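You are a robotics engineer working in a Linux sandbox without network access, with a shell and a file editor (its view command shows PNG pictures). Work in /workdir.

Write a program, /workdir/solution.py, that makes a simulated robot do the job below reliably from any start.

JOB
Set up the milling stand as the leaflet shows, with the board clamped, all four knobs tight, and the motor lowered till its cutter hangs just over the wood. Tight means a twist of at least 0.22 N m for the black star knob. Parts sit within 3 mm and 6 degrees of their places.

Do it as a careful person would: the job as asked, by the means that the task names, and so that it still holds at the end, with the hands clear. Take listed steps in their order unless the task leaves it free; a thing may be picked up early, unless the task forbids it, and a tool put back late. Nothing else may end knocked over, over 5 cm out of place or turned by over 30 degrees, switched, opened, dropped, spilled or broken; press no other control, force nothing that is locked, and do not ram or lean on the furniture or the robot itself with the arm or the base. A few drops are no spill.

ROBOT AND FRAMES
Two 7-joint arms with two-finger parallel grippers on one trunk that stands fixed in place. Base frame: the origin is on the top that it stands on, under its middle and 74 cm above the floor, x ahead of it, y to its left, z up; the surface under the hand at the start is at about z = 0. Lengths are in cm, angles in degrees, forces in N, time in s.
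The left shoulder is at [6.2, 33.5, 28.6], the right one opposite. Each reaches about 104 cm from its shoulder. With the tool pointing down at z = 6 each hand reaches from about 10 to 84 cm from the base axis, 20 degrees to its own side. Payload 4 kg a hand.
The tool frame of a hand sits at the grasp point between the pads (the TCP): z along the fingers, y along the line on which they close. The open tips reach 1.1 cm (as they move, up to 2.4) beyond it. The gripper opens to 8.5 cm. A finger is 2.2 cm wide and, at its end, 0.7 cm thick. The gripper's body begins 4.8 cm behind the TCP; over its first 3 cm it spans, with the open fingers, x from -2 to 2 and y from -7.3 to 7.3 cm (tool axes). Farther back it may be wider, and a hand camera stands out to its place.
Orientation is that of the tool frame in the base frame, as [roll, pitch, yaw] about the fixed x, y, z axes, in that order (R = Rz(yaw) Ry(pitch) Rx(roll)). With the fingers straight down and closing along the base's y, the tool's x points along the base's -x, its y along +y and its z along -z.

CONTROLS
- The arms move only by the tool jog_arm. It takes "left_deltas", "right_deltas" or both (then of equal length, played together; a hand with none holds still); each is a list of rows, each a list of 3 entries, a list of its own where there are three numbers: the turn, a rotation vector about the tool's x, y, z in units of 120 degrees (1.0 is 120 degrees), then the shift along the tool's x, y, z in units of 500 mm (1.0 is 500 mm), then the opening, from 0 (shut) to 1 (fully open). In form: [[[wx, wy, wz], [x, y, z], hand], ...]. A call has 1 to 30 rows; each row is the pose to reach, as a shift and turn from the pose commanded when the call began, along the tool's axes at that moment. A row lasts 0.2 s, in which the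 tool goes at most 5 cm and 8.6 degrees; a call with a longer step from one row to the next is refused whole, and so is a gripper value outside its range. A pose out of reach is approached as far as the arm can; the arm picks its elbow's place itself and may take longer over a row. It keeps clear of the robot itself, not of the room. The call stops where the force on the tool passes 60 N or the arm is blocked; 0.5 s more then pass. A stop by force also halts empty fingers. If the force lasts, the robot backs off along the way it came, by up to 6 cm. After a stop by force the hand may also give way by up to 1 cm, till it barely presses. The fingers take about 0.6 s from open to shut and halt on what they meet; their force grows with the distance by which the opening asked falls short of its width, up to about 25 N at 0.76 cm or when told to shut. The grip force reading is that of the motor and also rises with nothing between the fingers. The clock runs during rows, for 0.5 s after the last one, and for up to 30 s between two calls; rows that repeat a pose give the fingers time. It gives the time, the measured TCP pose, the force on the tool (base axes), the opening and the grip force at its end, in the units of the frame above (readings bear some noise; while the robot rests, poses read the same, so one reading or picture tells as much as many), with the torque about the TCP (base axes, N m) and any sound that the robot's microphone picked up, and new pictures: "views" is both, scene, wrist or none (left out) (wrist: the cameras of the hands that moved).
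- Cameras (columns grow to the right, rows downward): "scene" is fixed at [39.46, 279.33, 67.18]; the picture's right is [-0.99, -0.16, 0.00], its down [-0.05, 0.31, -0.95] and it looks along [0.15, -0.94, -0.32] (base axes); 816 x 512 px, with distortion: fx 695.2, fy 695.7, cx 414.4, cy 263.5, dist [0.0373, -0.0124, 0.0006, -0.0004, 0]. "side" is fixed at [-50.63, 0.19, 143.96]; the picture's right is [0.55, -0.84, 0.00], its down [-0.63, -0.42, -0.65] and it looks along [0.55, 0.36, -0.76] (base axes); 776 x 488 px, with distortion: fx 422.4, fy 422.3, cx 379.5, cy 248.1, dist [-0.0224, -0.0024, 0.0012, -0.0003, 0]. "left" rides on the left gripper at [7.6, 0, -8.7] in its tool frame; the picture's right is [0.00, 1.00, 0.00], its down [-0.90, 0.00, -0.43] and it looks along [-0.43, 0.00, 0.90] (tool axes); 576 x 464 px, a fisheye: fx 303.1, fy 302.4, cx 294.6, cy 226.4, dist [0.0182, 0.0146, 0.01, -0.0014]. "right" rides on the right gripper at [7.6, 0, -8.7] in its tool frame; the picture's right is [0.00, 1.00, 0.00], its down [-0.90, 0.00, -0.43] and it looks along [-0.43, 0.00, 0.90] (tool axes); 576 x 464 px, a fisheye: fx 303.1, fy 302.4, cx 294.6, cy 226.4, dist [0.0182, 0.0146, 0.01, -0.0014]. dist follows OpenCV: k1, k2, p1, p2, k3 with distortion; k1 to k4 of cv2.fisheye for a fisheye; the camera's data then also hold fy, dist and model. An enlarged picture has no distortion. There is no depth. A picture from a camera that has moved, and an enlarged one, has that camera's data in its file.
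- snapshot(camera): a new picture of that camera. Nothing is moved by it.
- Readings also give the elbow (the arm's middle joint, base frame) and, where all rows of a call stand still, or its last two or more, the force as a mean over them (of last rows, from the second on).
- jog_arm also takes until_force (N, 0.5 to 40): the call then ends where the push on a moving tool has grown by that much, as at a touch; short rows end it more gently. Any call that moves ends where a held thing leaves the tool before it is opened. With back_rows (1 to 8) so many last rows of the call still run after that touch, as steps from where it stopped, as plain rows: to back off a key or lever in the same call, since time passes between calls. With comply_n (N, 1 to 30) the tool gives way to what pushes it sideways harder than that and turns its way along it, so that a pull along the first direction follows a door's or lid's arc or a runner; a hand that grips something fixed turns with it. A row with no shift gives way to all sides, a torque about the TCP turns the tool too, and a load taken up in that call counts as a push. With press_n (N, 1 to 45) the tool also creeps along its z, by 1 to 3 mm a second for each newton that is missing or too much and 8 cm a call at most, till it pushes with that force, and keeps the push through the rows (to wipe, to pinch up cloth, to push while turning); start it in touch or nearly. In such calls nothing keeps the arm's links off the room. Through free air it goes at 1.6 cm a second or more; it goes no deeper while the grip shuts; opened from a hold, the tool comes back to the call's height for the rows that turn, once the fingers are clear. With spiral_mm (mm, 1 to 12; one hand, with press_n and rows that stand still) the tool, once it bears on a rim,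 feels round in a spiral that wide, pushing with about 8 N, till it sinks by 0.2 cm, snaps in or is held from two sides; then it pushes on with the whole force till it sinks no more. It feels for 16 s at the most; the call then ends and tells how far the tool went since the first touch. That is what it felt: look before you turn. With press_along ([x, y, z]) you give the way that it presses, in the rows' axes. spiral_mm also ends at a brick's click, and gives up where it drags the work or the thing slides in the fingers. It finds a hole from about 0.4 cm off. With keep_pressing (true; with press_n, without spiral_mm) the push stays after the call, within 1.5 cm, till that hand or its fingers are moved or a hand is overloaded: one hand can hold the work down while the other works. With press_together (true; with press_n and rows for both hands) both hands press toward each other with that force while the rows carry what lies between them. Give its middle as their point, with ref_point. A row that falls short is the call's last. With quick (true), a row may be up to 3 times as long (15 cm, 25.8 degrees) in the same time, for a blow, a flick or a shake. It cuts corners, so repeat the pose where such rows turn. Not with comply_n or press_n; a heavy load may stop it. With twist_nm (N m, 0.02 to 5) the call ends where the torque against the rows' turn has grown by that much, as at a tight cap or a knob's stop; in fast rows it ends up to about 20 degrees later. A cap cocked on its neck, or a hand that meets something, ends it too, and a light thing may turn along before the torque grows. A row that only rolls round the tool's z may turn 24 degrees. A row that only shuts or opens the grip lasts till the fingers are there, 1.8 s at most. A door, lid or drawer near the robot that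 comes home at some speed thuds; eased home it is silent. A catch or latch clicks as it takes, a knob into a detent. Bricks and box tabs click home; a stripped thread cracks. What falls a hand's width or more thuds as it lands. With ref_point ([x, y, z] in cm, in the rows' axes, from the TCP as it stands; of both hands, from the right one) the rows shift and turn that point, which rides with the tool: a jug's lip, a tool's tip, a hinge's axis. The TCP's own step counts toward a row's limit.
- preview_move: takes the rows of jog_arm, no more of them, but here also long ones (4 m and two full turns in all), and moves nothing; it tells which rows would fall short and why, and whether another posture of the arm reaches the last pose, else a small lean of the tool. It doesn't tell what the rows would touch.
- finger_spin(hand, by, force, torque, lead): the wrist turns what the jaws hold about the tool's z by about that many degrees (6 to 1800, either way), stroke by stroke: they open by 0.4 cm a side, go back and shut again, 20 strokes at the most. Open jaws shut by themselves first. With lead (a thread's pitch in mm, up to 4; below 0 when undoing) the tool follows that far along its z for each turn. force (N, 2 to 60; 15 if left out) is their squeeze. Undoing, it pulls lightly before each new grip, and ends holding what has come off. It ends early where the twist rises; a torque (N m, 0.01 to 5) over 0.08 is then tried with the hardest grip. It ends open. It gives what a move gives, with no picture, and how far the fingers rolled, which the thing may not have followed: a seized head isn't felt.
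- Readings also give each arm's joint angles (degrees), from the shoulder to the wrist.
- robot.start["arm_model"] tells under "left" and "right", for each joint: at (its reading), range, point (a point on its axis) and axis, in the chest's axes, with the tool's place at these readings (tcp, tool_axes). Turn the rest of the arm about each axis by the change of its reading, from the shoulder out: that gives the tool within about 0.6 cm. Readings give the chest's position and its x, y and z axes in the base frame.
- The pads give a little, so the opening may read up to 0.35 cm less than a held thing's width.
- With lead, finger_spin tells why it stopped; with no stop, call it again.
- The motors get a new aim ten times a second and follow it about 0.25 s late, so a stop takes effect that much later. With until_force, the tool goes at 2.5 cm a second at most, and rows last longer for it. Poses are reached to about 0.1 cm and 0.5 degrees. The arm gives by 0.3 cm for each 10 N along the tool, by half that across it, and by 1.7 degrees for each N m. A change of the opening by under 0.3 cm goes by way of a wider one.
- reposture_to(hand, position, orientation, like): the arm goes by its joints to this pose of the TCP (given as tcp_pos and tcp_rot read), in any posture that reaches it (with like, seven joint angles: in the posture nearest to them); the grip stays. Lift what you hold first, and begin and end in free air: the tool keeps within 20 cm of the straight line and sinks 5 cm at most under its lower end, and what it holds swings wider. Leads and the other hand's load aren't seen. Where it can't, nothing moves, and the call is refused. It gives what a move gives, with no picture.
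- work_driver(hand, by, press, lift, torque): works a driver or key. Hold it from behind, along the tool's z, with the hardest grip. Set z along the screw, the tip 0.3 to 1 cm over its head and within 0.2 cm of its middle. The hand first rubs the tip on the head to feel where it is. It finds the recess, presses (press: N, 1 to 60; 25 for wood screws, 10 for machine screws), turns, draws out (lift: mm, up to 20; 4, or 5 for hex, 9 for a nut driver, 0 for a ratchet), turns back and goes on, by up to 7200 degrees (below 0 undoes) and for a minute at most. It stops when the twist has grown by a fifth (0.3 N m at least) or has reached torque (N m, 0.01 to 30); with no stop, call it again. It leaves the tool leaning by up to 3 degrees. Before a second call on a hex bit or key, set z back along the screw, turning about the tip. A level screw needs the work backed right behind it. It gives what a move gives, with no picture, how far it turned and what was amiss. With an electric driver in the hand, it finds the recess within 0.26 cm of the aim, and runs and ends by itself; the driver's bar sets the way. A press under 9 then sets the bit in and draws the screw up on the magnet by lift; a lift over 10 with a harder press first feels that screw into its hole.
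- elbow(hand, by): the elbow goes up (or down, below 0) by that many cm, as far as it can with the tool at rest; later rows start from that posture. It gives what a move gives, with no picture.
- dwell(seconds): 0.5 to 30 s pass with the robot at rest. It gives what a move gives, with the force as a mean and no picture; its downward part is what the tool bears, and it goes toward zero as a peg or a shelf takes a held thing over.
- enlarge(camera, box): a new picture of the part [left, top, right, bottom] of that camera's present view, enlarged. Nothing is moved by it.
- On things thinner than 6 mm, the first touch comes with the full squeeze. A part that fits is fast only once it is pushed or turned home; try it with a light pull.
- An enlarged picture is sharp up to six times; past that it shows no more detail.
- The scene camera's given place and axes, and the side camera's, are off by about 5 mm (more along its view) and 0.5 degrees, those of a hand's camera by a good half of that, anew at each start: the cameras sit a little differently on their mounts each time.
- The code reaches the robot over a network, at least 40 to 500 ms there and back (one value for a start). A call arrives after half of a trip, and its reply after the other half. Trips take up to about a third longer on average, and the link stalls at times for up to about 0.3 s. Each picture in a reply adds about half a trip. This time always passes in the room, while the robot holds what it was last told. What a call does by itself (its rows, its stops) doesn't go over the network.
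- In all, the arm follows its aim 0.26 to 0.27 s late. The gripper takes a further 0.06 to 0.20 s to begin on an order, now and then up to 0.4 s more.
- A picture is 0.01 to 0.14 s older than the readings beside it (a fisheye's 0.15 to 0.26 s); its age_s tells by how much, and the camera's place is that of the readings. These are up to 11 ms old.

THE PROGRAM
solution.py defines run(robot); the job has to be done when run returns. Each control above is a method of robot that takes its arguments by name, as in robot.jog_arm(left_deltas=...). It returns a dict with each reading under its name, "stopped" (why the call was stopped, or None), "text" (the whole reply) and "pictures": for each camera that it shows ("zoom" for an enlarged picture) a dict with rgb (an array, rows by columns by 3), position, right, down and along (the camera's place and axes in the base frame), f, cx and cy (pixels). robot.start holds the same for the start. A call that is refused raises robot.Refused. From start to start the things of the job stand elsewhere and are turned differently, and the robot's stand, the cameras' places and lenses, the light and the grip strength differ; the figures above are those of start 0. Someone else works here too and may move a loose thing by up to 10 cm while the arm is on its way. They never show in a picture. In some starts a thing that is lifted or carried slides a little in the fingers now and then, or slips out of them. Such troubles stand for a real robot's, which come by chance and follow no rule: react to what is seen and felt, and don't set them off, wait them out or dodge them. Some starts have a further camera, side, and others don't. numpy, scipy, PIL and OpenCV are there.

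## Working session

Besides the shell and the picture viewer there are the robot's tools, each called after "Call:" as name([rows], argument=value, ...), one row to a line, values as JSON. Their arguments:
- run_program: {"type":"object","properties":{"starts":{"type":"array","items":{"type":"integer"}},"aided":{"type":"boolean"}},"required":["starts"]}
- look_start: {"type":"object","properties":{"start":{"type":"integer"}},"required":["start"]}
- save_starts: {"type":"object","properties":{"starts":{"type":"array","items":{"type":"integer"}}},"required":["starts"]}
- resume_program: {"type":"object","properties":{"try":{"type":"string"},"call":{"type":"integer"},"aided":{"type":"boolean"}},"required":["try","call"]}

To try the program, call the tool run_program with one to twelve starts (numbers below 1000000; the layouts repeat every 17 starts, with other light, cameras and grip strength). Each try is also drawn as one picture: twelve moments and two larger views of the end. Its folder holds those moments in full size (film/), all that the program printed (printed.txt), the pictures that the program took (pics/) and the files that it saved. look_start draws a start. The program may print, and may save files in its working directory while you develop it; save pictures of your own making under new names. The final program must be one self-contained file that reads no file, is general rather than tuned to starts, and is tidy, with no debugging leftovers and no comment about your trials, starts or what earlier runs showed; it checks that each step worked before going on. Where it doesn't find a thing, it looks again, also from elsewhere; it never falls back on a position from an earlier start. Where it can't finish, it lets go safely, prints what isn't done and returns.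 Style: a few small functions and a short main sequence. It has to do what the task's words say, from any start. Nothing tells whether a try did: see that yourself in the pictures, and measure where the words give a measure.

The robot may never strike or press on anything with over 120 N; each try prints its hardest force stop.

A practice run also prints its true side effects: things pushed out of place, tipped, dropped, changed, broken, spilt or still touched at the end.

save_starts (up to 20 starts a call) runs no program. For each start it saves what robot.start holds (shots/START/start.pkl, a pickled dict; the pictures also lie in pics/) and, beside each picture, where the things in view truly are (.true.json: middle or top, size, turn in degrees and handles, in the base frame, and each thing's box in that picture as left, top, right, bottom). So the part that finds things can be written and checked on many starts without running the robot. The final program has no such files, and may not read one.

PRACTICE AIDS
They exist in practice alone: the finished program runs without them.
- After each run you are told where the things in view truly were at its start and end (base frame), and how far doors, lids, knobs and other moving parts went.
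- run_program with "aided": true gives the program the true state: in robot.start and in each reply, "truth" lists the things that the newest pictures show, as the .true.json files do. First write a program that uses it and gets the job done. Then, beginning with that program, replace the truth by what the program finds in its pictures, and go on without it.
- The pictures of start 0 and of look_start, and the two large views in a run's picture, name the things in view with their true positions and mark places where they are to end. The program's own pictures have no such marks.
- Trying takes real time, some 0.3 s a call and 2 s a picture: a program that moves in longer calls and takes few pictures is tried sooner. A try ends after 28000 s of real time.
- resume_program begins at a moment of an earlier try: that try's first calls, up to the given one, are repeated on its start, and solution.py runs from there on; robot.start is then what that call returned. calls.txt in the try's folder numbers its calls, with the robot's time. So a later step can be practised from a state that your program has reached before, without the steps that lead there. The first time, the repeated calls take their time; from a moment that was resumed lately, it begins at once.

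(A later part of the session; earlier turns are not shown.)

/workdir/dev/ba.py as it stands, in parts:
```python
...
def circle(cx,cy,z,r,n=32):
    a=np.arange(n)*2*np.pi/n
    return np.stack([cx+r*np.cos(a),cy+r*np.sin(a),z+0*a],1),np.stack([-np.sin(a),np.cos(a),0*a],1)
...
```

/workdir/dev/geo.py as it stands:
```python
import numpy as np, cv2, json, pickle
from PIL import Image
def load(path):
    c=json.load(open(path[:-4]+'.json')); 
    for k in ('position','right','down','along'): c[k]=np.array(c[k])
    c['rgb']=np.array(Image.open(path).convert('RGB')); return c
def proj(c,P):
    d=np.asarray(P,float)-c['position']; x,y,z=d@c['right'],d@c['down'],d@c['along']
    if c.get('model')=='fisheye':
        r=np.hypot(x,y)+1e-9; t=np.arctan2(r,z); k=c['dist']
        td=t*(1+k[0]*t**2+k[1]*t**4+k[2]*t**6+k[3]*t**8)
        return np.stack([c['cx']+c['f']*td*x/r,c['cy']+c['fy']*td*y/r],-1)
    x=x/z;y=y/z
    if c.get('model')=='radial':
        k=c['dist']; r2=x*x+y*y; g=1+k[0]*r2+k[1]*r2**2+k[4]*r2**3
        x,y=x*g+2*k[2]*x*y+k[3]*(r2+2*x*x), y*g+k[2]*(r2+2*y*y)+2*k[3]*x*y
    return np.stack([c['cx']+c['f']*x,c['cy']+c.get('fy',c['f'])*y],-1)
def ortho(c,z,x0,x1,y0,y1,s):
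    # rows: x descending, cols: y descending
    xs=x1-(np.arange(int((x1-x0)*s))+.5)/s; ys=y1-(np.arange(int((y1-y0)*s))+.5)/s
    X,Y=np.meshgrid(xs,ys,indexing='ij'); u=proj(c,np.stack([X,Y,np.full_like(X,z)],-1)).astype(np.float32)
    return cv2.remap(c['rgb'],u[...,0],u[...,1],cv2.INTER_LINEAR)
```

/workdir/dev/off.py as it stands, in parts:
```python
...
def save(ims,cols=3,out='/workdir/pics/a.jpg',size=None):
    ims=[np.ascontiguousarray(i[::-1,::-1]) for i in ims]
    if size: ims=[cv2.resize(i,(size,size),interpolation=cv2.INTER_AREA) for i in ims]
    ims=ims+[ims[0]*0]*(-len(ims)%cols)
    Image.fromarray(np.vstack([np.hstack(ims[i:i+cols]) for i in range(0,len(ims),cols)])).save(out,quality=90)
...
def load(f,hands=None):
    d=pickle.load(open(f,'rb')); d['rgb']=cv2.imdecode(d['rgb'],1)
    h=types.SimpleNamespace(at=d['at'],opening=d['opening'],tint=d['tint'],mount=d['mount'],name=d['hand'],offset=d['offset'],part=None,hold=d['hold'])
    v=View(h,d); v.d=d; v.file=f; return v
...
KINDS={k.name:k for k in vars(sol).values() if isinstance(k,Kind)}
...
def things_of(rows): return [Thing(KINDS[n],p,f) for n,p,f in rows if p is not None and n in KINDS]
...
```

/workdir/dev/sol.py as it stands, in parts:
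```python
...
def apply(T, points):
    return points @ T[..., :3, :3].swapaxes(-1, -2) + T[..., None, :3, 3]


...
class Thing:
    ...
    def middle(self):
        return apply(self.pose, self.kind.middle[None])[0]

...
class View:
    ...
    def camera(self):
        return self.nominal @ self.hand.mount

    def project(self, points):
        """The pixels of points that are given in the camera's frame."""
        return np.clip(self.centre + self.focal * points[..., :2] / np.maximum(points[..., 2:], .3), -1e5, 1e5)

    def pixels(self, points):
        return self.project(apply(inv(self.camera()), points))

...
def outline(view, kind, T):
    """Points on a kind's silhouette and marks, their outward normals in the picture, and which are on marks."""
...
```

```bash
cd /workdir/dev; awk '/==== star knob/{n++} n==2' ../runs/017_start2000/log.txt | awk '/==== depth/{exit} 1' | grep -E "^#|^!!|until_force': 6|view" | grep -vE "check (depth|motor|rack|heel|strap|milling)" | grep -v " view " | cut -c1-210 | head -130
```

```text
# plan star knob right cost 3.4 tilt 0 at [ 31.5 -31.2   3.7] grip [0.  0.  3.7] w 3.45 to seat (2.2s)
# check star knob 0.95 2.643034825870647 [31.44, -31.24, 0.0] hd -14.1 lean 0.0 moved [-0.06  0.01]  (0.1s)
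# check star knob 1.03 2.3942786069651745 [25.62, -30.22, 0.0] hd 82.3 lean 0.0 moved [-0.01 -0.01] err [0.02, -0.02, 0.03] true yaw 82.0 tilt 0 (0.1s)
222 704s r jog {'until_force': 6} [31.38, -31.24, 3.58] [180.0, 0.0, -14.4] F [-0.2, 0.2, -0.8] M [0.01, -0.05, -0.01] w 4.37 [3, 28, 0, 141, 0, 9, -18]
!! MISHAP the star knob slipped out of the fingers
# check leaflet 0.00 0.0 [50.99, -0.04, 0.0] hd 0.0 lean 0.0 moved [0. 0.]  (0.1s)
# check star knob 1.20 3.5758706467661696 [25.63, -30.28, 0.0] hd 82.0 lean 0.0 moved [ 0.   -0.06] err [0.03, -0.08, 0.03] true yaw 82.0 tilt 0 (0.1s)
# check star knob 1.06 2.4253731343283587 [17.43, -24.64, 0.0] hd 173.1 lean 0.0 moved [-0.07 -0.07] err [0.03, -0.04, 0.03] true yaw 114.0 tilt 0 (0.1s)
# search star knob 0.77 [33.5, -21.69, 1.82] hd 175.8 lean 90.0  (2.5s)
# search star knob 0.73 [33.5, -21.68, 1.82] hd 175.8 lean 90.0  (20.9s)
# find_again  (59.9s)
# plan star knob left cost 37.4 tilt 15 at [ 33.6 -20.9   4. ] grip [-0.  -2.2  0.8] w 4 to [30.35, 42.07, 1.4] hd 180.0 lean 75.0 (11.1s)
# check star knob 0.62 2.8296019900497513 [33.39, -21.79, 1.82] hd 173.5 lean 90.0 moved [-0.11 -0.11]  (0.2s)
248 796s l jog {'until_force': 6} [33.67, -20.89, 3.95] [-180.0, 14.9, -96.5] F [0.2, 0.0, 0.1] M [-0.03, -0.03, 0.01] w 4.88 [66, 65, -1, 47, 8, 80, 27]
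!! MISHAP the fingers missed the star knob
# plan star knob right cost 39.7 tilt 15 at [ 33.5 -21.    4. ] grip [0.  2.2 0.8] w 4 to [54.44, -41.9, 1.4] hd 180.0 lean 75.0 (9.7s)
# check star knob 0.71 2.8296019900497513 [33.51, -21.54, 1.82] hd 178.1 lean 90.0 moved [0.12 0.25]  (0.1s)
259 833s r jog {'until_force': 6} [33.73, -20.54, 3.83] [-180.0, 14.8, -92.1] F [-0.6, 0.3, 0.7] M [0.0, -0.03, -0.01] w 4.93 [-1, 32, -13, 137, -43, 10, -59]
!! MISHAP the star knob slipped out of the fingers
# check leaflet 0.00 0.0 [50.99, -0.04, 0.0] hd 0.0 lean 0.0 moved [0. 0.]  (0.1s)
# check star knob 1.12 4.104477611940299 [25.61, -30.25, 0.0] hd 82.5 lean 0.0 moved [-0.01  0.03] err [0.01, -0.05, 0.03] true yaw 82.0 tilt 0 (0.2s)
# check star knob 1.03 3.700248756218906 [17.44, -24.6, 0.0] hd 173.7 lean 0.0 moved [0.01 0.04] err [0.04, -0.0, 0.03] true yaw 114.0 tilt 0 (0.1s)
# search star knob 0.48 [34.44, -21.2, 0.81] hd 176.1 lean 58.0  (12.9s)
# search star knob 0.71 [34.04, -21.49, 1.82] hd 179.8 lean 90.0  (21.7s)
# find_again  (86.6s)
# plan star knob right cost 39.8 tilt 15 at [ 34.  -20.7   4. ] grip [0.  2.2 0.8] w 4 to [30.35, 42.07, 1.4] hd 180.0 lean 75.0 (8.6s)
# check star knob 0.77 2.705223880597015 [34.08, -21.54, 1.82] hd 179.3 lean 90.0 moved [ 0.04 -0.05]  (0.1s)
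281 927s r jog {'until_force': 6} [34.05, -20.75, 3.88] [-179.6, -15.1, 89.3] F [-0.5, -0.5, -0.4] M [0.01, 0.04, -0.02] w 4.92 [-1, 32, -13, 136, -39, 12, 118]
!! MISHAP the star knob slipped out of the fingers
# check leaflet 0.00 0.0 [50.99, -0.04, 0.0] hd 0.0 lean 0.0 moved [0. 0.]  (0.1s)
# check star knob 1.14 4.073383084577115 [25.63, -30.25, 0.0] hd 82.4 lean 0.0 moved [0.01 0.  ] err [0.03, -0.05, 0.03] true yaw 82.0 tilt 0 (0.2s)
# check star knob 1.04 3.6691542288557217 [17.46, -24.61, 0.0] hd 173.5 lean 0.0 moved [ 0.02 -0.01] err [0.06, -0.01, 0.03] true yaw 114.0 tilt 0 (0.2s)
# search star knob 0.63 [34.45, -18.6, 1.43] hd -137.4 lean 128.1  (14.2s)
# search star knob 0.71 [34.24, -21.5, 1.82] hd 179.6 lean 90.0  (14.8s)
# find_again  (82.1s)
# plan star knob left cost 40.8 tilt 15 at [ 34.2 -20.7   4. ] grip [0.  2.2 0.8] w 4 to [42.34, 46.08, 1.4] hd 0.0 lean 75.0 (7.1s)
# check star knob 0.61 2.7985074626865676 [34.21, -21.57, 1.82] hd 178.9 lean 90.0 moved [-0.03 -0.06]  (0.1s)
308 1028s l jog {'until_force': 6} [34.28, -20.73, 3.91] [-180.0, -15.0, 88.9] F [0.2, -0.3, -0.2] M [-0.02, 0.01, -0.02] w 4.9 [66, 66, 1, 45, 5, 82, -155]
!! MISHAP the fingers missed the star knob
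# plan star knob left cost 43.5 tilt 15 at [ 34.2 -20.8   4. ] grip [0.  2.2 0.8] w 4 to [30.35, 42.07, 1.4] hd 0.0 lean 75.0 (9.1s)
# check star knob 0.63 2.8606965174129355 [35.3, -21.53, 1.82] hd 177.8 lean 90.0 moved [1.09 0.04]  (0.1s)
!! MISHAP something is not where it was
# plan star knob right cost 39.1 tilt 15 at [ 35.3 -20.8   4. ] grip [0.  2.2 0.8] w 4 to [54.44, -41.9, 1.4] hd 180.0 lean 75.0 (7.6s)
# check star knob 0.74 2.8296019900497513 [35.36, -21.51, 1.82] hd 178.7 lean 90.0 moved [0.06 0.02]  (0.1s)
322 1083s r jog {'until_force': 6} [35.31, -20.88, 4.2] [-179.9, 15.0, -91.5] F [0.3, -0.4, -0.2] M [-0.01, 0.05, -0.02] w 4.94 [-1, 32, -11, 134, -37, 13, -63]
!! MISHAP the fingers missed the star knob
# plan star knob right cost 39.6 tilt 15 at [ 35.4 -20.7   4. ] grip [0.  2.2 0.8] w 4 to [30.35, 42.07, 1.4] hd 180.0 lean 75.0 (10.3s)
# check star knob 0.72 2.736318407960199 [35.45, -21.56, 1.82] hd 179.0 lean 90.0 moved [ 0.09 -0.05]  (0.1s)
331 1114s r jog {'until_force': 6} [35.52, -20.78, 3.9] [180.0, -15.0, 88.9] F [-0.1, 0.1, 0.5] M [0.03, -0.02, 0.03] w 4.93 [-1, 32, -12, 134, -35, 13, 114]
!! MISHAP the star knob slipped out of the fingers
# check leaflet 0.00 0.0 [50.99, -0.04, 0.0] hd 0.0 lean 0.0 moved [0. 0.]  (0.1s)
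# check star knob 1.10 3.9490049751243785 [25.62, -30.26, 0.0] hd 82.9 lean 0.0 moved [-0.01 -0.01] err [0.02, -0.06, 0.03] true yaw 82.0 tilt 0 (0.2s)
# check star knob 1.05 3.4514925373134333 [17.46, -24.63, 0.0] hd 172.8 lean 0.0 moved [-0.   -0.02] err [0.06, -0.03, 0.03] true yaw 114.0 tilt 0 (0.2s)
# search star knob 0.51 [36.79, -21.29, 0.81] hd 179.3 lean 58.0  (13.7s)
# search star knob 0.73 [36.28, -21.55, 1.82] hd -179.5 lean 90.0  (24.1s)
# find_again  (88.7s)
# plan star knob left cost 37.9 tilt 15 at [ 36.3 -20.8   4. ] grip [0.  2.2 0.8] w 4 to [30.35, 42.07, 1.4] hd 0.0 lean 75.0 (8.4s)
# check star knob 0.69 2.8606965174129355 [36.29, -21.6, 1.82] hd 179.8 lean 90.0 moved [ 0.01 -0.04]  (0.1s)
356 1218s l jog {'until_force': 6} [36.19, -21.03, 3.9] [179.9, 15.1, -90.1] F [0.4, 0.2, -0.1] M [0.02, 0.03, -0.01] w 4.92 [63, 68, -1, 39, 7, 85, 24]
!! MISHAP the fingers missed the star knob
# plan star knob right cost 32.6 tilt 0 at [ 36.3 -20.2   2.9] grip [0.  1.1 1.4] w 4 to [32.36, 30.07, 1.4] hd 120.0 lean 75.0 (9.4s)
# check star knob -0.21 2.6741293532338313 [37.83, -21.86, 1.82] hd -177.1 lean 90.0 moved [ 1.54 -0.26]  (0.1s)
!! MISHAP something is not where it was
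# check leaflet 0.00 0.0 [50.99, -0.04, 0.0] hd 0.0 lean 0.0 moved [0. 0.]  (0.1s)
# check star knob 1.15 3.9179104477611943 [25.62, -30.26, 0.0] hd 83.0 lean 0.0 moved [0. 0.] err [0.02, -0.06, 0.03] true yaw 82.0 tilt 0 (0.2s)
# check star knob 1.05 3.389303482587065 [17.45, -24.63, 0.0] hd 173.4 lean 0.0 moved [-0.  0.] err [0.05, -0.03, 0.03] true yaw 114.0 tilt 0 (0.2s)
# search star knob 0.51 [38.28, -21.21, 0.81] hd 177.9 lean 58.0  (15.1s)
# search star knob 0.71 [37.97, -21.48, 1.82] hd -179.4 lean 90.0  (22.2s)
# find_again  (83.0s)
# plan star knob left cost 38.2 tilt 15 at [ 38.  -20.7   4. ] grip [0.  2.2 0.8] w 4 to [30.35, 42.07, 1.4] hd 0.0 lean 75.0 (7.0s)
# check star knob 0.64 2.8606965174129355 [37.92, -21.54, 1.82] hd 178.2 lean 90.0 moved [-0.05 -0.06]  (0.1s)
385 1347s l jog {'until_force': 6} [37.93, -20.9, 4.0] [-180.0, 14.9, -91.7] F [0.7, 0.9, 0.1] M [0.01, 0.03, 0.01] w 4.92 [62, 69, -1, 37, 8, 86, 27]
!! MISHAP the fingers missed the star knob
# plan star knob right cost 38.8 tilt 15 at [ 37.9 -20.8   4. ] grip [0.  2.2 0.8] w 4 to [54.44, -41.9, 1.4] hd 180.0 lean 75.0 (6.6s)
!! MISHAP the arm was stopped
# plan star knob right cost 39.2 tilt 15 at [ 37.9 -20.8   4. ] grip [0.  2.2 0.8] w 4 to [30.35, 42.07, 1.4] hd 180.0 lean 75.0 (7.9s)
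# check star knob 0.59 2.736318407960199 [36.41, -21.54, 1.82] hd 179.1 lean 90.0 moved [-1.51 -0.  ]  (0.1s)
!! MISHAP something is not where it was
# plan star knob left cost 41.1 tilt 15 at [ 36.4 -20.8   4. ] grip [-0.  -2.2  0.8] w 4 to [42.34, 46.08, 1.4] hd 180.0 lean 75.0 (5.5s)
# check star knob 0.63 2.8296019900497513 [36.31, -21.59, 1.82] hd 179.6 lean 90.0 moved [-0.1  -0.05]  (0.1s)
403 1416s l jog {'until_force': 6} [36.36, -20.91, 3.98] [179.9, -15.2, 89.6] F [-0.4, 0.1, 0.6] M [0.04, -0.02, -0.01] w 4.92 [64, 68, 1, 40, 5, 84, -154]
!! MISHAP the fingers missed the star knob
# plan star knob left cost 31.8 tilt 0 at [ 36.3 -20.2   2.9] grip [0.  1.1 1.4] w 4 to [30.35, 42.07, 1.4] hd 0.0 lean 75.0 (7.4s)
# check star knob 0.79 2.953980099502488 [37.11, -21.63, 1.82] hd -178.2 lean 90.0 moved [ 0.8  -0.05]  (0.1s)
!! MISHAP something is not where it was
# plan star knob right cost 44.8 tilt 15 at [ 37.1 -20.9   4. ] grip [0.  2.2 0.8] w 4 to [54.44, -41.9, 1.4] hd 180.0 lean 75.0 (6.3s)
# check star knob 0.75 2.8606965174129355 [37.15, -21.58, 1.82] hd -179.1 lean 90.0 moved [0.04 0.05]  (0.1s)
417 1469s r jog {'until_force': 6} [37.07, -20.78, 3.86] [-179.9, 15.1, -88.8] F [-1.3, -0.1, -0.5] M [-0.01, -0.04, 0.0] w 4.91 [0, 33, -9, 131, -35, 17, -63]
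!! MISHAP the star knob slipped out of the fingers
# check leaflet 0.00 0.0 [50.99, -0.04, 0.0] hd 0.0 lean 0.0 moved [0. 0.]  (0.1s)
# check star knob 1.16 3.8557213930348264 [25.62, -30.28, 0.0] hd 82.6 lean 0.0 moved [ 0.   -0.01] err [0.02, -0.08, 0.03] true yaw 82.0 tilt 0 (0.2s)
# check star knob 1.08 2.953980099502488 [17.46, -24.63, 0.0] hd 173.7 lean 0.0 moved [ 0.   -0.01] err [0.06, -0.03, 0.03] true yaw 114.0 tilt 0 (0.2s)
# search star knob 0.54 [37.34, -18.61, 1.74] hd 5.7 lean 123.8  (12.3s)
# search star knob 0.76 [37.24, -21.44, 1.82] hd -180.0 lean 90.0  (4.1s)
# find_again  (63.0s)
# plan star knob right cost 45.2 tilt 15 at [ 37.2 -20.7   4. ] grip [0.  2.2 0.8] w 4 to [30.35, 42.07, 1.4] hd 180.0 lean 75.0 (7.8s)
# check star knob 0.84 2.20771144278607 [37.3, -21.42, 1.82] hd -179.8 lean 90.0 moved [0.06 0.02]  (0.1s)
439 1550s r jog {'until_force': 6} [37.35, -20.69, 3.79] [-179.9, -15.1, 90.0] F [0.9, 0.0, 0.9] M [-0.05, 0.0, 0.05] w 4.94 [0, 33, -10, 130, -34, 16, 114]
# in_hand star knob seen-hold [ 0.  -0.  -1.5] rot(tool) [ 0. -0.  0.] | hold  hd 179.9
# check leaflet 0.43 0.25 [51.01, -0.25, 0.0] hd 0.1 lean 0.0 moved [ 0.02 -0.21]  (0.1s)
# check star knob -1.76 0.0 [25.62, -30.28, 0.0] hd 82.6 lean 0.0 moved [0. 0.] err [0.02, -0.08, 0.03] true yaw 82.0 tilt 0 (0.2s)
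# check star knob -1.76 0.0 [17.46, -24.63, 0.0] hd 173.7 lean 0.0 moved [0. 0.] err [0.06, -0.03, 0.03] true yaw 114.0 tilt 0 (0.1s)
# search star knob 0.44 [30.87, 42.28, 1.82] hd 175.4 lean 90.0  (12.3s)
# search star knob 0.59 [30.86, 42.32, 1.82] hd 175.1 lean 90.0  (18.1s)
# find_again  (77.7s)
# plan star knob left cost 24.0 tilt 45 at [31.1 45.   3.2] grip [-0.  -1.4  2.7] w 4 to [42.34, 46.08, 0.0] hd 60.0 lean 0.0 (8.0s)
# check star knob 0.93 2.4564676616915424 [30.83, 42.4, 1.82] hd 176.0 lean 90.0 moved [-0.03  0.08]  (0.1s)
468 1666s l jog {'until_force': 6} [31.05, 45.13, 3.26] [179.9, 45.2, 86.0] F [-0.4, 0.0, -0.2] M [0.0, 0.0, -0.02] w 4.92 [-52, 51, 0, 109, -26, 61, -11]
# in_hand star knob seen-hold [-0.  0.  0.] rot(tool) [ 0. -0.  0.] | hold  hd 60.0
# plan star knob left cost 2.7 tilt 0 at [42.3 46.1  3.7] grip [0.  0.  3.7] w 3.45 to seat (0.7s)
# check star knob 1.04 2.643034825870647 [42.26, 46.09, 0.0] hd 59.7 lean 0.0 moved [-0.09  0.01]  (0.1s)
483 1700s l jog {'until_force': 6} [42.1, 45.98, 3.53] [-179.9, 0.3, -0.4] F [0.2, -0.2, 0.0] M [-0.04, 0.02, -0.02] w 4.35 [-20, 35, 0, 117, 1, 26, 18]
# in_hand star knob seen-hold [0. 0. 0.] rot(tool) [0. 0. 0.] | hold  hd -59.9
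```

```bash
cd /workdir/dev; grep -E "^(248|249|25[0-1]|259|26[0-2]|281|28[2-4]|308|309|322|323|331|33[2-4]|39[0-6]|417|41[89]|439|44[0-9]|45[0-2]) " ../runs/017_start2000/log.txt | cut -c1-230; export OMP_NUM_THREADS=1; cat > t55.py <<'E'
from off import *
d=sys.argv[1]; ims=[]
kind=[k for n,k in KINDS.items() if sys.argv[2] in n][0]
for n in sys.argv[3:]:
    v=load(f'{d}/v{int(n):03d}.pkl'); ths=things_of(v.d['things'])
    c=[t for t in ths if t.kind is kind and not t.fixed]
    t=min(c,key=lambda t:norm(t.middle()-v.hand.at[:3,3]))
    u=v.pixels(t.middle()[None])[0]; r=kind.size*1.1*v.focal/norm(v.camera()[:3,3]-t.middle()); k=200/r
    M=np.array([[k,0,200-k*u[0]],[0,k,200-k*u[1]]])
    a=(255*(cv2.warpAffine(v.rgb,M,(400,400),flags=cv2.INTER_CUBIC).clip(0,255)/255)**.6).astype(np.uint8)
    Tc=inv(v.camera())@t.pose
    for p in v.project(apply(Tc,outline(v,kind,Tc)[0])): cv2.circle(a,tuple((M@np.r_[p,1]).round().astype(int).tolist()),1,(255,0,255),-1)
    ims.append(a)
save(ims,4)
E
python3 t55.py ../runs/017_start2000 knob $(awk '/view/{n=$1} /until_force.: 6/{if($1>240&&$1<470)print n}' ../runs/017_start2000/log.txt | head -12)
```

```text
248 796s l jog {'until_force': 6} [33.67, -20.89, 3.95] [-180.0, 14.9, -96.5] F [0.2, 0.0, 0.1] M [-0.03, -0.03, 0.01] w 4.88 [66, 65, -1, 47, 8, 80, 27]
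249 799s l jog  [33.68, -21.15, 4.8] [-180.0, 14.8, -96.6] F [-2.1, -0.7, 11.6] M [0.11, 0.02, 0.05] w 2.74 [66, 65, -1, 45, 8, 81, 27]
250 802s l jog  [33.63, -21.43, 5.62] [179.9, 14.5, -96.7] F [-0.2, -0.1, 0.6] M [-0.03, -0.01, -0.01] w 3.69 [66, 65, -1, 45, 8, 82, 27]
251 803s l jog  [33.55, -20.97, 12.08] [-179.9, 15.1, -96.6] F [0.3, 0.0, 0.3] M [0.0, 0.0, -0.01] w 3.69 [66, 61, -1, 42, 8, 90, 28]
259 833s r jog {'until_force': 6} [33.73, -20.54, 3.83] [-180.0, 14.8, -92.1] F [-0.6, 0.3, 0.7] M [0.0, -0.03, -0.01] w 4.93 [-1, 32, -13, 137, -43, 10, -59]
260 835s r jog  [33.64, -20.63, 4.22] [179.9, 15.1, -92.1] F [-2.0, -2.8, 11.2] M [-0.05, 0.08, 0.01] w 3.55 [-1, 31, -13, 137, -43, 11, -59]
261 837s r jog {'until_force': 22} [33.64, -20.77, 5.54] [-179.9, 14.9, -92.1] F [-0.5, -3.3, 9.2] M [-0.05, 0.02, 0.0] w 2.08 [1, 28, -9, 137, -41, 15, -61]
262 839s r jog  [33.66, -20.8, 5.54] [-179.7, 15.0, -92.0] F [-1.4, -0.4, 0.4] M [0.0, 0.02, 0.0] w 3.0 [0, 28, -10, 137, -41, 15, -61]
281 927s r jog {'until_force': 6} [34.05, -20.75, 3.88] [-179.6, -15.1, 89.3] F [-0.5, -0.5, -0.4] M [0.01, 0.04, -0.02] w 4.92 [-1, 32, -13, 136, -39, 12, 118]
282 929s r jog  [34.05, -20.86, 4.32] [179.8, -15.3, 89.4] F [-2.4, -3.9, 11.8] M [0.0, 0.05, 0.04] w 3.35 [-2, 31, -13, 136, -39, 12, 118]
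283 931s r jog {'until_force': 22} [34.05, -21.02, 5.55] [179.8, -15.1, 89.2] F [-0.4, -5.8, 5.5] M [-0.1, 0.04, -0.01] w 2.0 [0, 28, -11, 136, -37, 15, 116]
284 933s r jog  [34.07, -21.04, 5.54] [179.8, -15.1, 89.2] F [1.1, 0.2, 0.4] M [0.02, 0.01, 0.0] w 2.86 [0, 28, -11, 136, -37, 15, 116]
308 1028s l jog {'until_force': 6} [34.28, -20.73, 3.91] [-180.0, -15.0, 88.9] F [0.2, -0.3, -0.2] M [-0.02, 0.01, -0.02] w 4.9 [66, 66, 1, 45, 5, 82, -155]
309 1030s l jog  [34.33, -21.14, 4.99] [179.7, -14.4, 88.9] F [-0.4, -0.3, 13.0] M [0.06, -0.02, -0.01] w 2.57 [66, 65, 1, 44, 5, 82, -155]
322 1083s r jog {'until_force': 6} [35.31, -20.88, 4.2] [-179.9, 15.0, -91.5] F [0.3, -0.4, -0.2] M [-0.01, 0.05, -0.02] w 4.94 [-1, 32, -11, 134, -37, 13, -63]
323 1085s r jog  [35.36, -21.0, 4.67] [180.0, 15.0, -91.1] F [-1.6, -3.0, 11.4] M [-0.02, 0.02, 0.03] w 2.97 [0, 31, -10, 134, -36, 15, -63]
331 1114s r jog {'until_force': 6} [35.52, -20.78, 3.9] [180.0, -15.0, 88.9] F [-0.1, 0.1, 0.5] M [0.03, -0.02, 0.03] w 4.93 [-1, 32, -12, 134, -35, 13, 114]
332 1116s r jog  [35.48, -20.87, 4.33] [-179.9, -15.0, 88.9] F [-2.8, -3.8, 11.7] M [-0.01, 0.04, 0.06] w 3.34 [-1, 32, -12, 133, -35, 14, 114]
333 1118s r jog {'until_force': 22} [35.48, -20.99, 5.61] [180.0, -14.9, 88.6] F [-0.1, -4.6, 4.6] M [-0.08, 0.0, 0.02] w 1.98 [1, 29, -8, 133, -35, 18, 114]
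334 1120s r jog  [35.49, -20.92, 5.8] [179.8, -15.0, 88.8] F [-1.2, 0.4, 5.9] M [0.04, -0.09, 0.01] w 2.95 [0, 28, -8, 133, -35, 18, 114]
390 1364s l jog  [37.3, -19.42, 21.03] [-179.9, 15.0, -91.8] F [-0.2, -0.5, -0.6] M [-0.01, 0.01, 0.02] w 8.52 [62, 60, -1, 27, 8, 105, 30]
391 1372s l jog  [37.28, -19.41, 22.01] [-179.9, 15.0, -91.8] F [1.0, -0.2, 0.5] M [0.03, -0.02, 0.0] w 8.52 [62, 60, -1, 24, 8, 107, 30]
392 1379s l rep  [14.12, 63.28, 36.93] [179.9, 0.1, 75.2] F [0.1, 0.1, -0.8] M [-0.06, 0.01, 0.03] w 8.52 [-64, 0, 10, 95, 0, 85, 0]
393 1385s r rep  [37.91, -20.75, 18.03] [-180.0, -15.0, 88.2] F [0.3, 0.1, -0.2] M [0.03, 0.01, 0.0] w 8.49 [6, 12, -1, 121, -20, 45, 94]
394 1386s r jog  [37.76, -20.79, 11.96] [-179.9, -15.0, 88.1] F [0.1, 0.4, 0.1] M [-0.01, 0.01, 0.0] w 8.49 [4, 20, -3, 126, -25, 33, 101]
395 view right f 237.7
396 1394s r jog  [38.06, -20.77, 18.81] [-180.0, -15.0, 88.2] F [0.3, 0.5, 0.4] M [-0.02, 0.02, -0.01] w 8.49 [5, 12, -2, 120, -19, 47, 94]
417 1469s r jog {'until_force': 6} [37.07, -20.78, 3.86] [-179.9, 15.1, -88.8] F [-1.3, -0.1, -0.5] M [-0.01, -0.04, 0.0] w 4.91 [0, 33, -9, 131, -35, 17, -63]
418 1471s r jog  [37.13, -20.89, 4.3] [-180.0, 15.1, -89.2] F [-1.4, -2.7, 12.8] M [-0.02, 0.06, -0.05] w 3.43 [0, 32, -8, 130, -34, 18, -63]
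419 1473s r jog {'until_force': 22} [37.2, -20.78, 5.78] [-179.8, 15.1, -89.3] F [1.1, -0.9, 6.9] M [-0.01, 0.0, -0.01] w 0.01 [2, 29, -6, 130, -33, 21, -65] stopped in row 1 (right hand): the held thing left the tool; the command
439 1550s r jog {'until_force': 6} [37.35, -20.69, 3.79] [-179.9, -15.1, 90.0] F [0.9, 0.0, 0.9] M [-0.05, 0.0, 0.05] w 4.94 [0, 33, -10, 130, -34, 16, 114]
440 1552s r jog  [37.33, -20.7, 3.98] [-179.7, -15.2, 90.0] F [-0.7, -1.3, 6.3] M [0.01, 0.08, -0.02] w 3.84 [0, 33, -9, 130, -34, 17, 114]
441 1553s r jog {'until_force': 22} [37.43, -20.69, 5.23] [-179.9, -14.9, 90.1] F [-0.1, -0.8, -1.4] M [-0.1, 0.01, 0.04] w 3.6 [1, 31, -7, 129, -32, 20, 112]
442 1554s r jog  [37.38, -20.59, 7.13] [-179.8, -15.0, 90.1] F [0.3, 0.3, -0.9] M [-0.06, 0.0, -0.02] w 3.6 [3, 27, -6, 129, -30, 24, 110]
443 1558s r jog  [47.24, 9.2, 5.48] [176.5, -20.0, 91.4] F [-0.5, 0.0, 0.1] M [0.02, 0.01, 0.03] w 3.6 [38, 45, 0, 93, -29, 29, 76]
444 1562s r jog  [30.38, 42.1, 5.28] [179.9, -29.8, 89.9] F [0.3, 0.5, -0.6] M [0.02, 0.04, 0.01] w 3.6 [71, 62, 8, 58, -31, 35, 43]
445 view right f 237.7
446 1564s r jog {'until_force': 10} [30.29, 42.17, 6.69] [180.0, -29.8, 89.9] F [0.3, 0.7, -0.5] M [-0.01, -0.01, 0.06] w 3.6 [71, 61, 9, 57, -31, 36, 42]
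447 1566s r jog {'until_force': 5} [30.42, 42.13, 4.48] [180.0, -29.8, 89.9] F [-0.2, -0.2, -0.4] M [-0.01, -0.04, -0.04] w 3.6 [70, 63, 7, 58, -31, 34, 43]
448 1568s r jog  [30.43, 42.13, 4.51] [180.0, -29.8, 89.9] F [-0.3, 0.6, -0.2] M [0.03, 0.01, 0.04] w 4.59 [70, 63, 7, 57, -31, 34, 43]
449 1570s r jog  [30.18, 42.23, 12.35] [180.0, -29.8, 89.9] F [-0.9, -0.4, -0.6] M [0.01, -0.05, -0.04] w 4.59 [72, 57, 10, 55, -28, 42, 38]
450 1572s r jog  [30.19, 42.2, 12.46] [180.0, -29.8, 89.9] F [0.5, 0.0, 1.3] M [-0.01, 0.02, -0.01] w 8.52 [72, 57, 10, 55, -28, 42, 38]
451 1575s r jog  [28.31, 37.3, 42.52] [180.0, -29.8, 89.9] F [-0.5, 0.1, 0.4] M [0.01, 0.02, -0.01] w 8.52 [71, 45, 15, 24, -23, 83, 23]
452 1583s r rep  [14.1, -63.25, 42.48] [-179.9, -0.2, -74.9] F [-0.3, 0.4, -0.3] M [-0.01, -0.02, 0.03] w 8.52 [-52, 0, 22, 85, 0, 94, 0]
```

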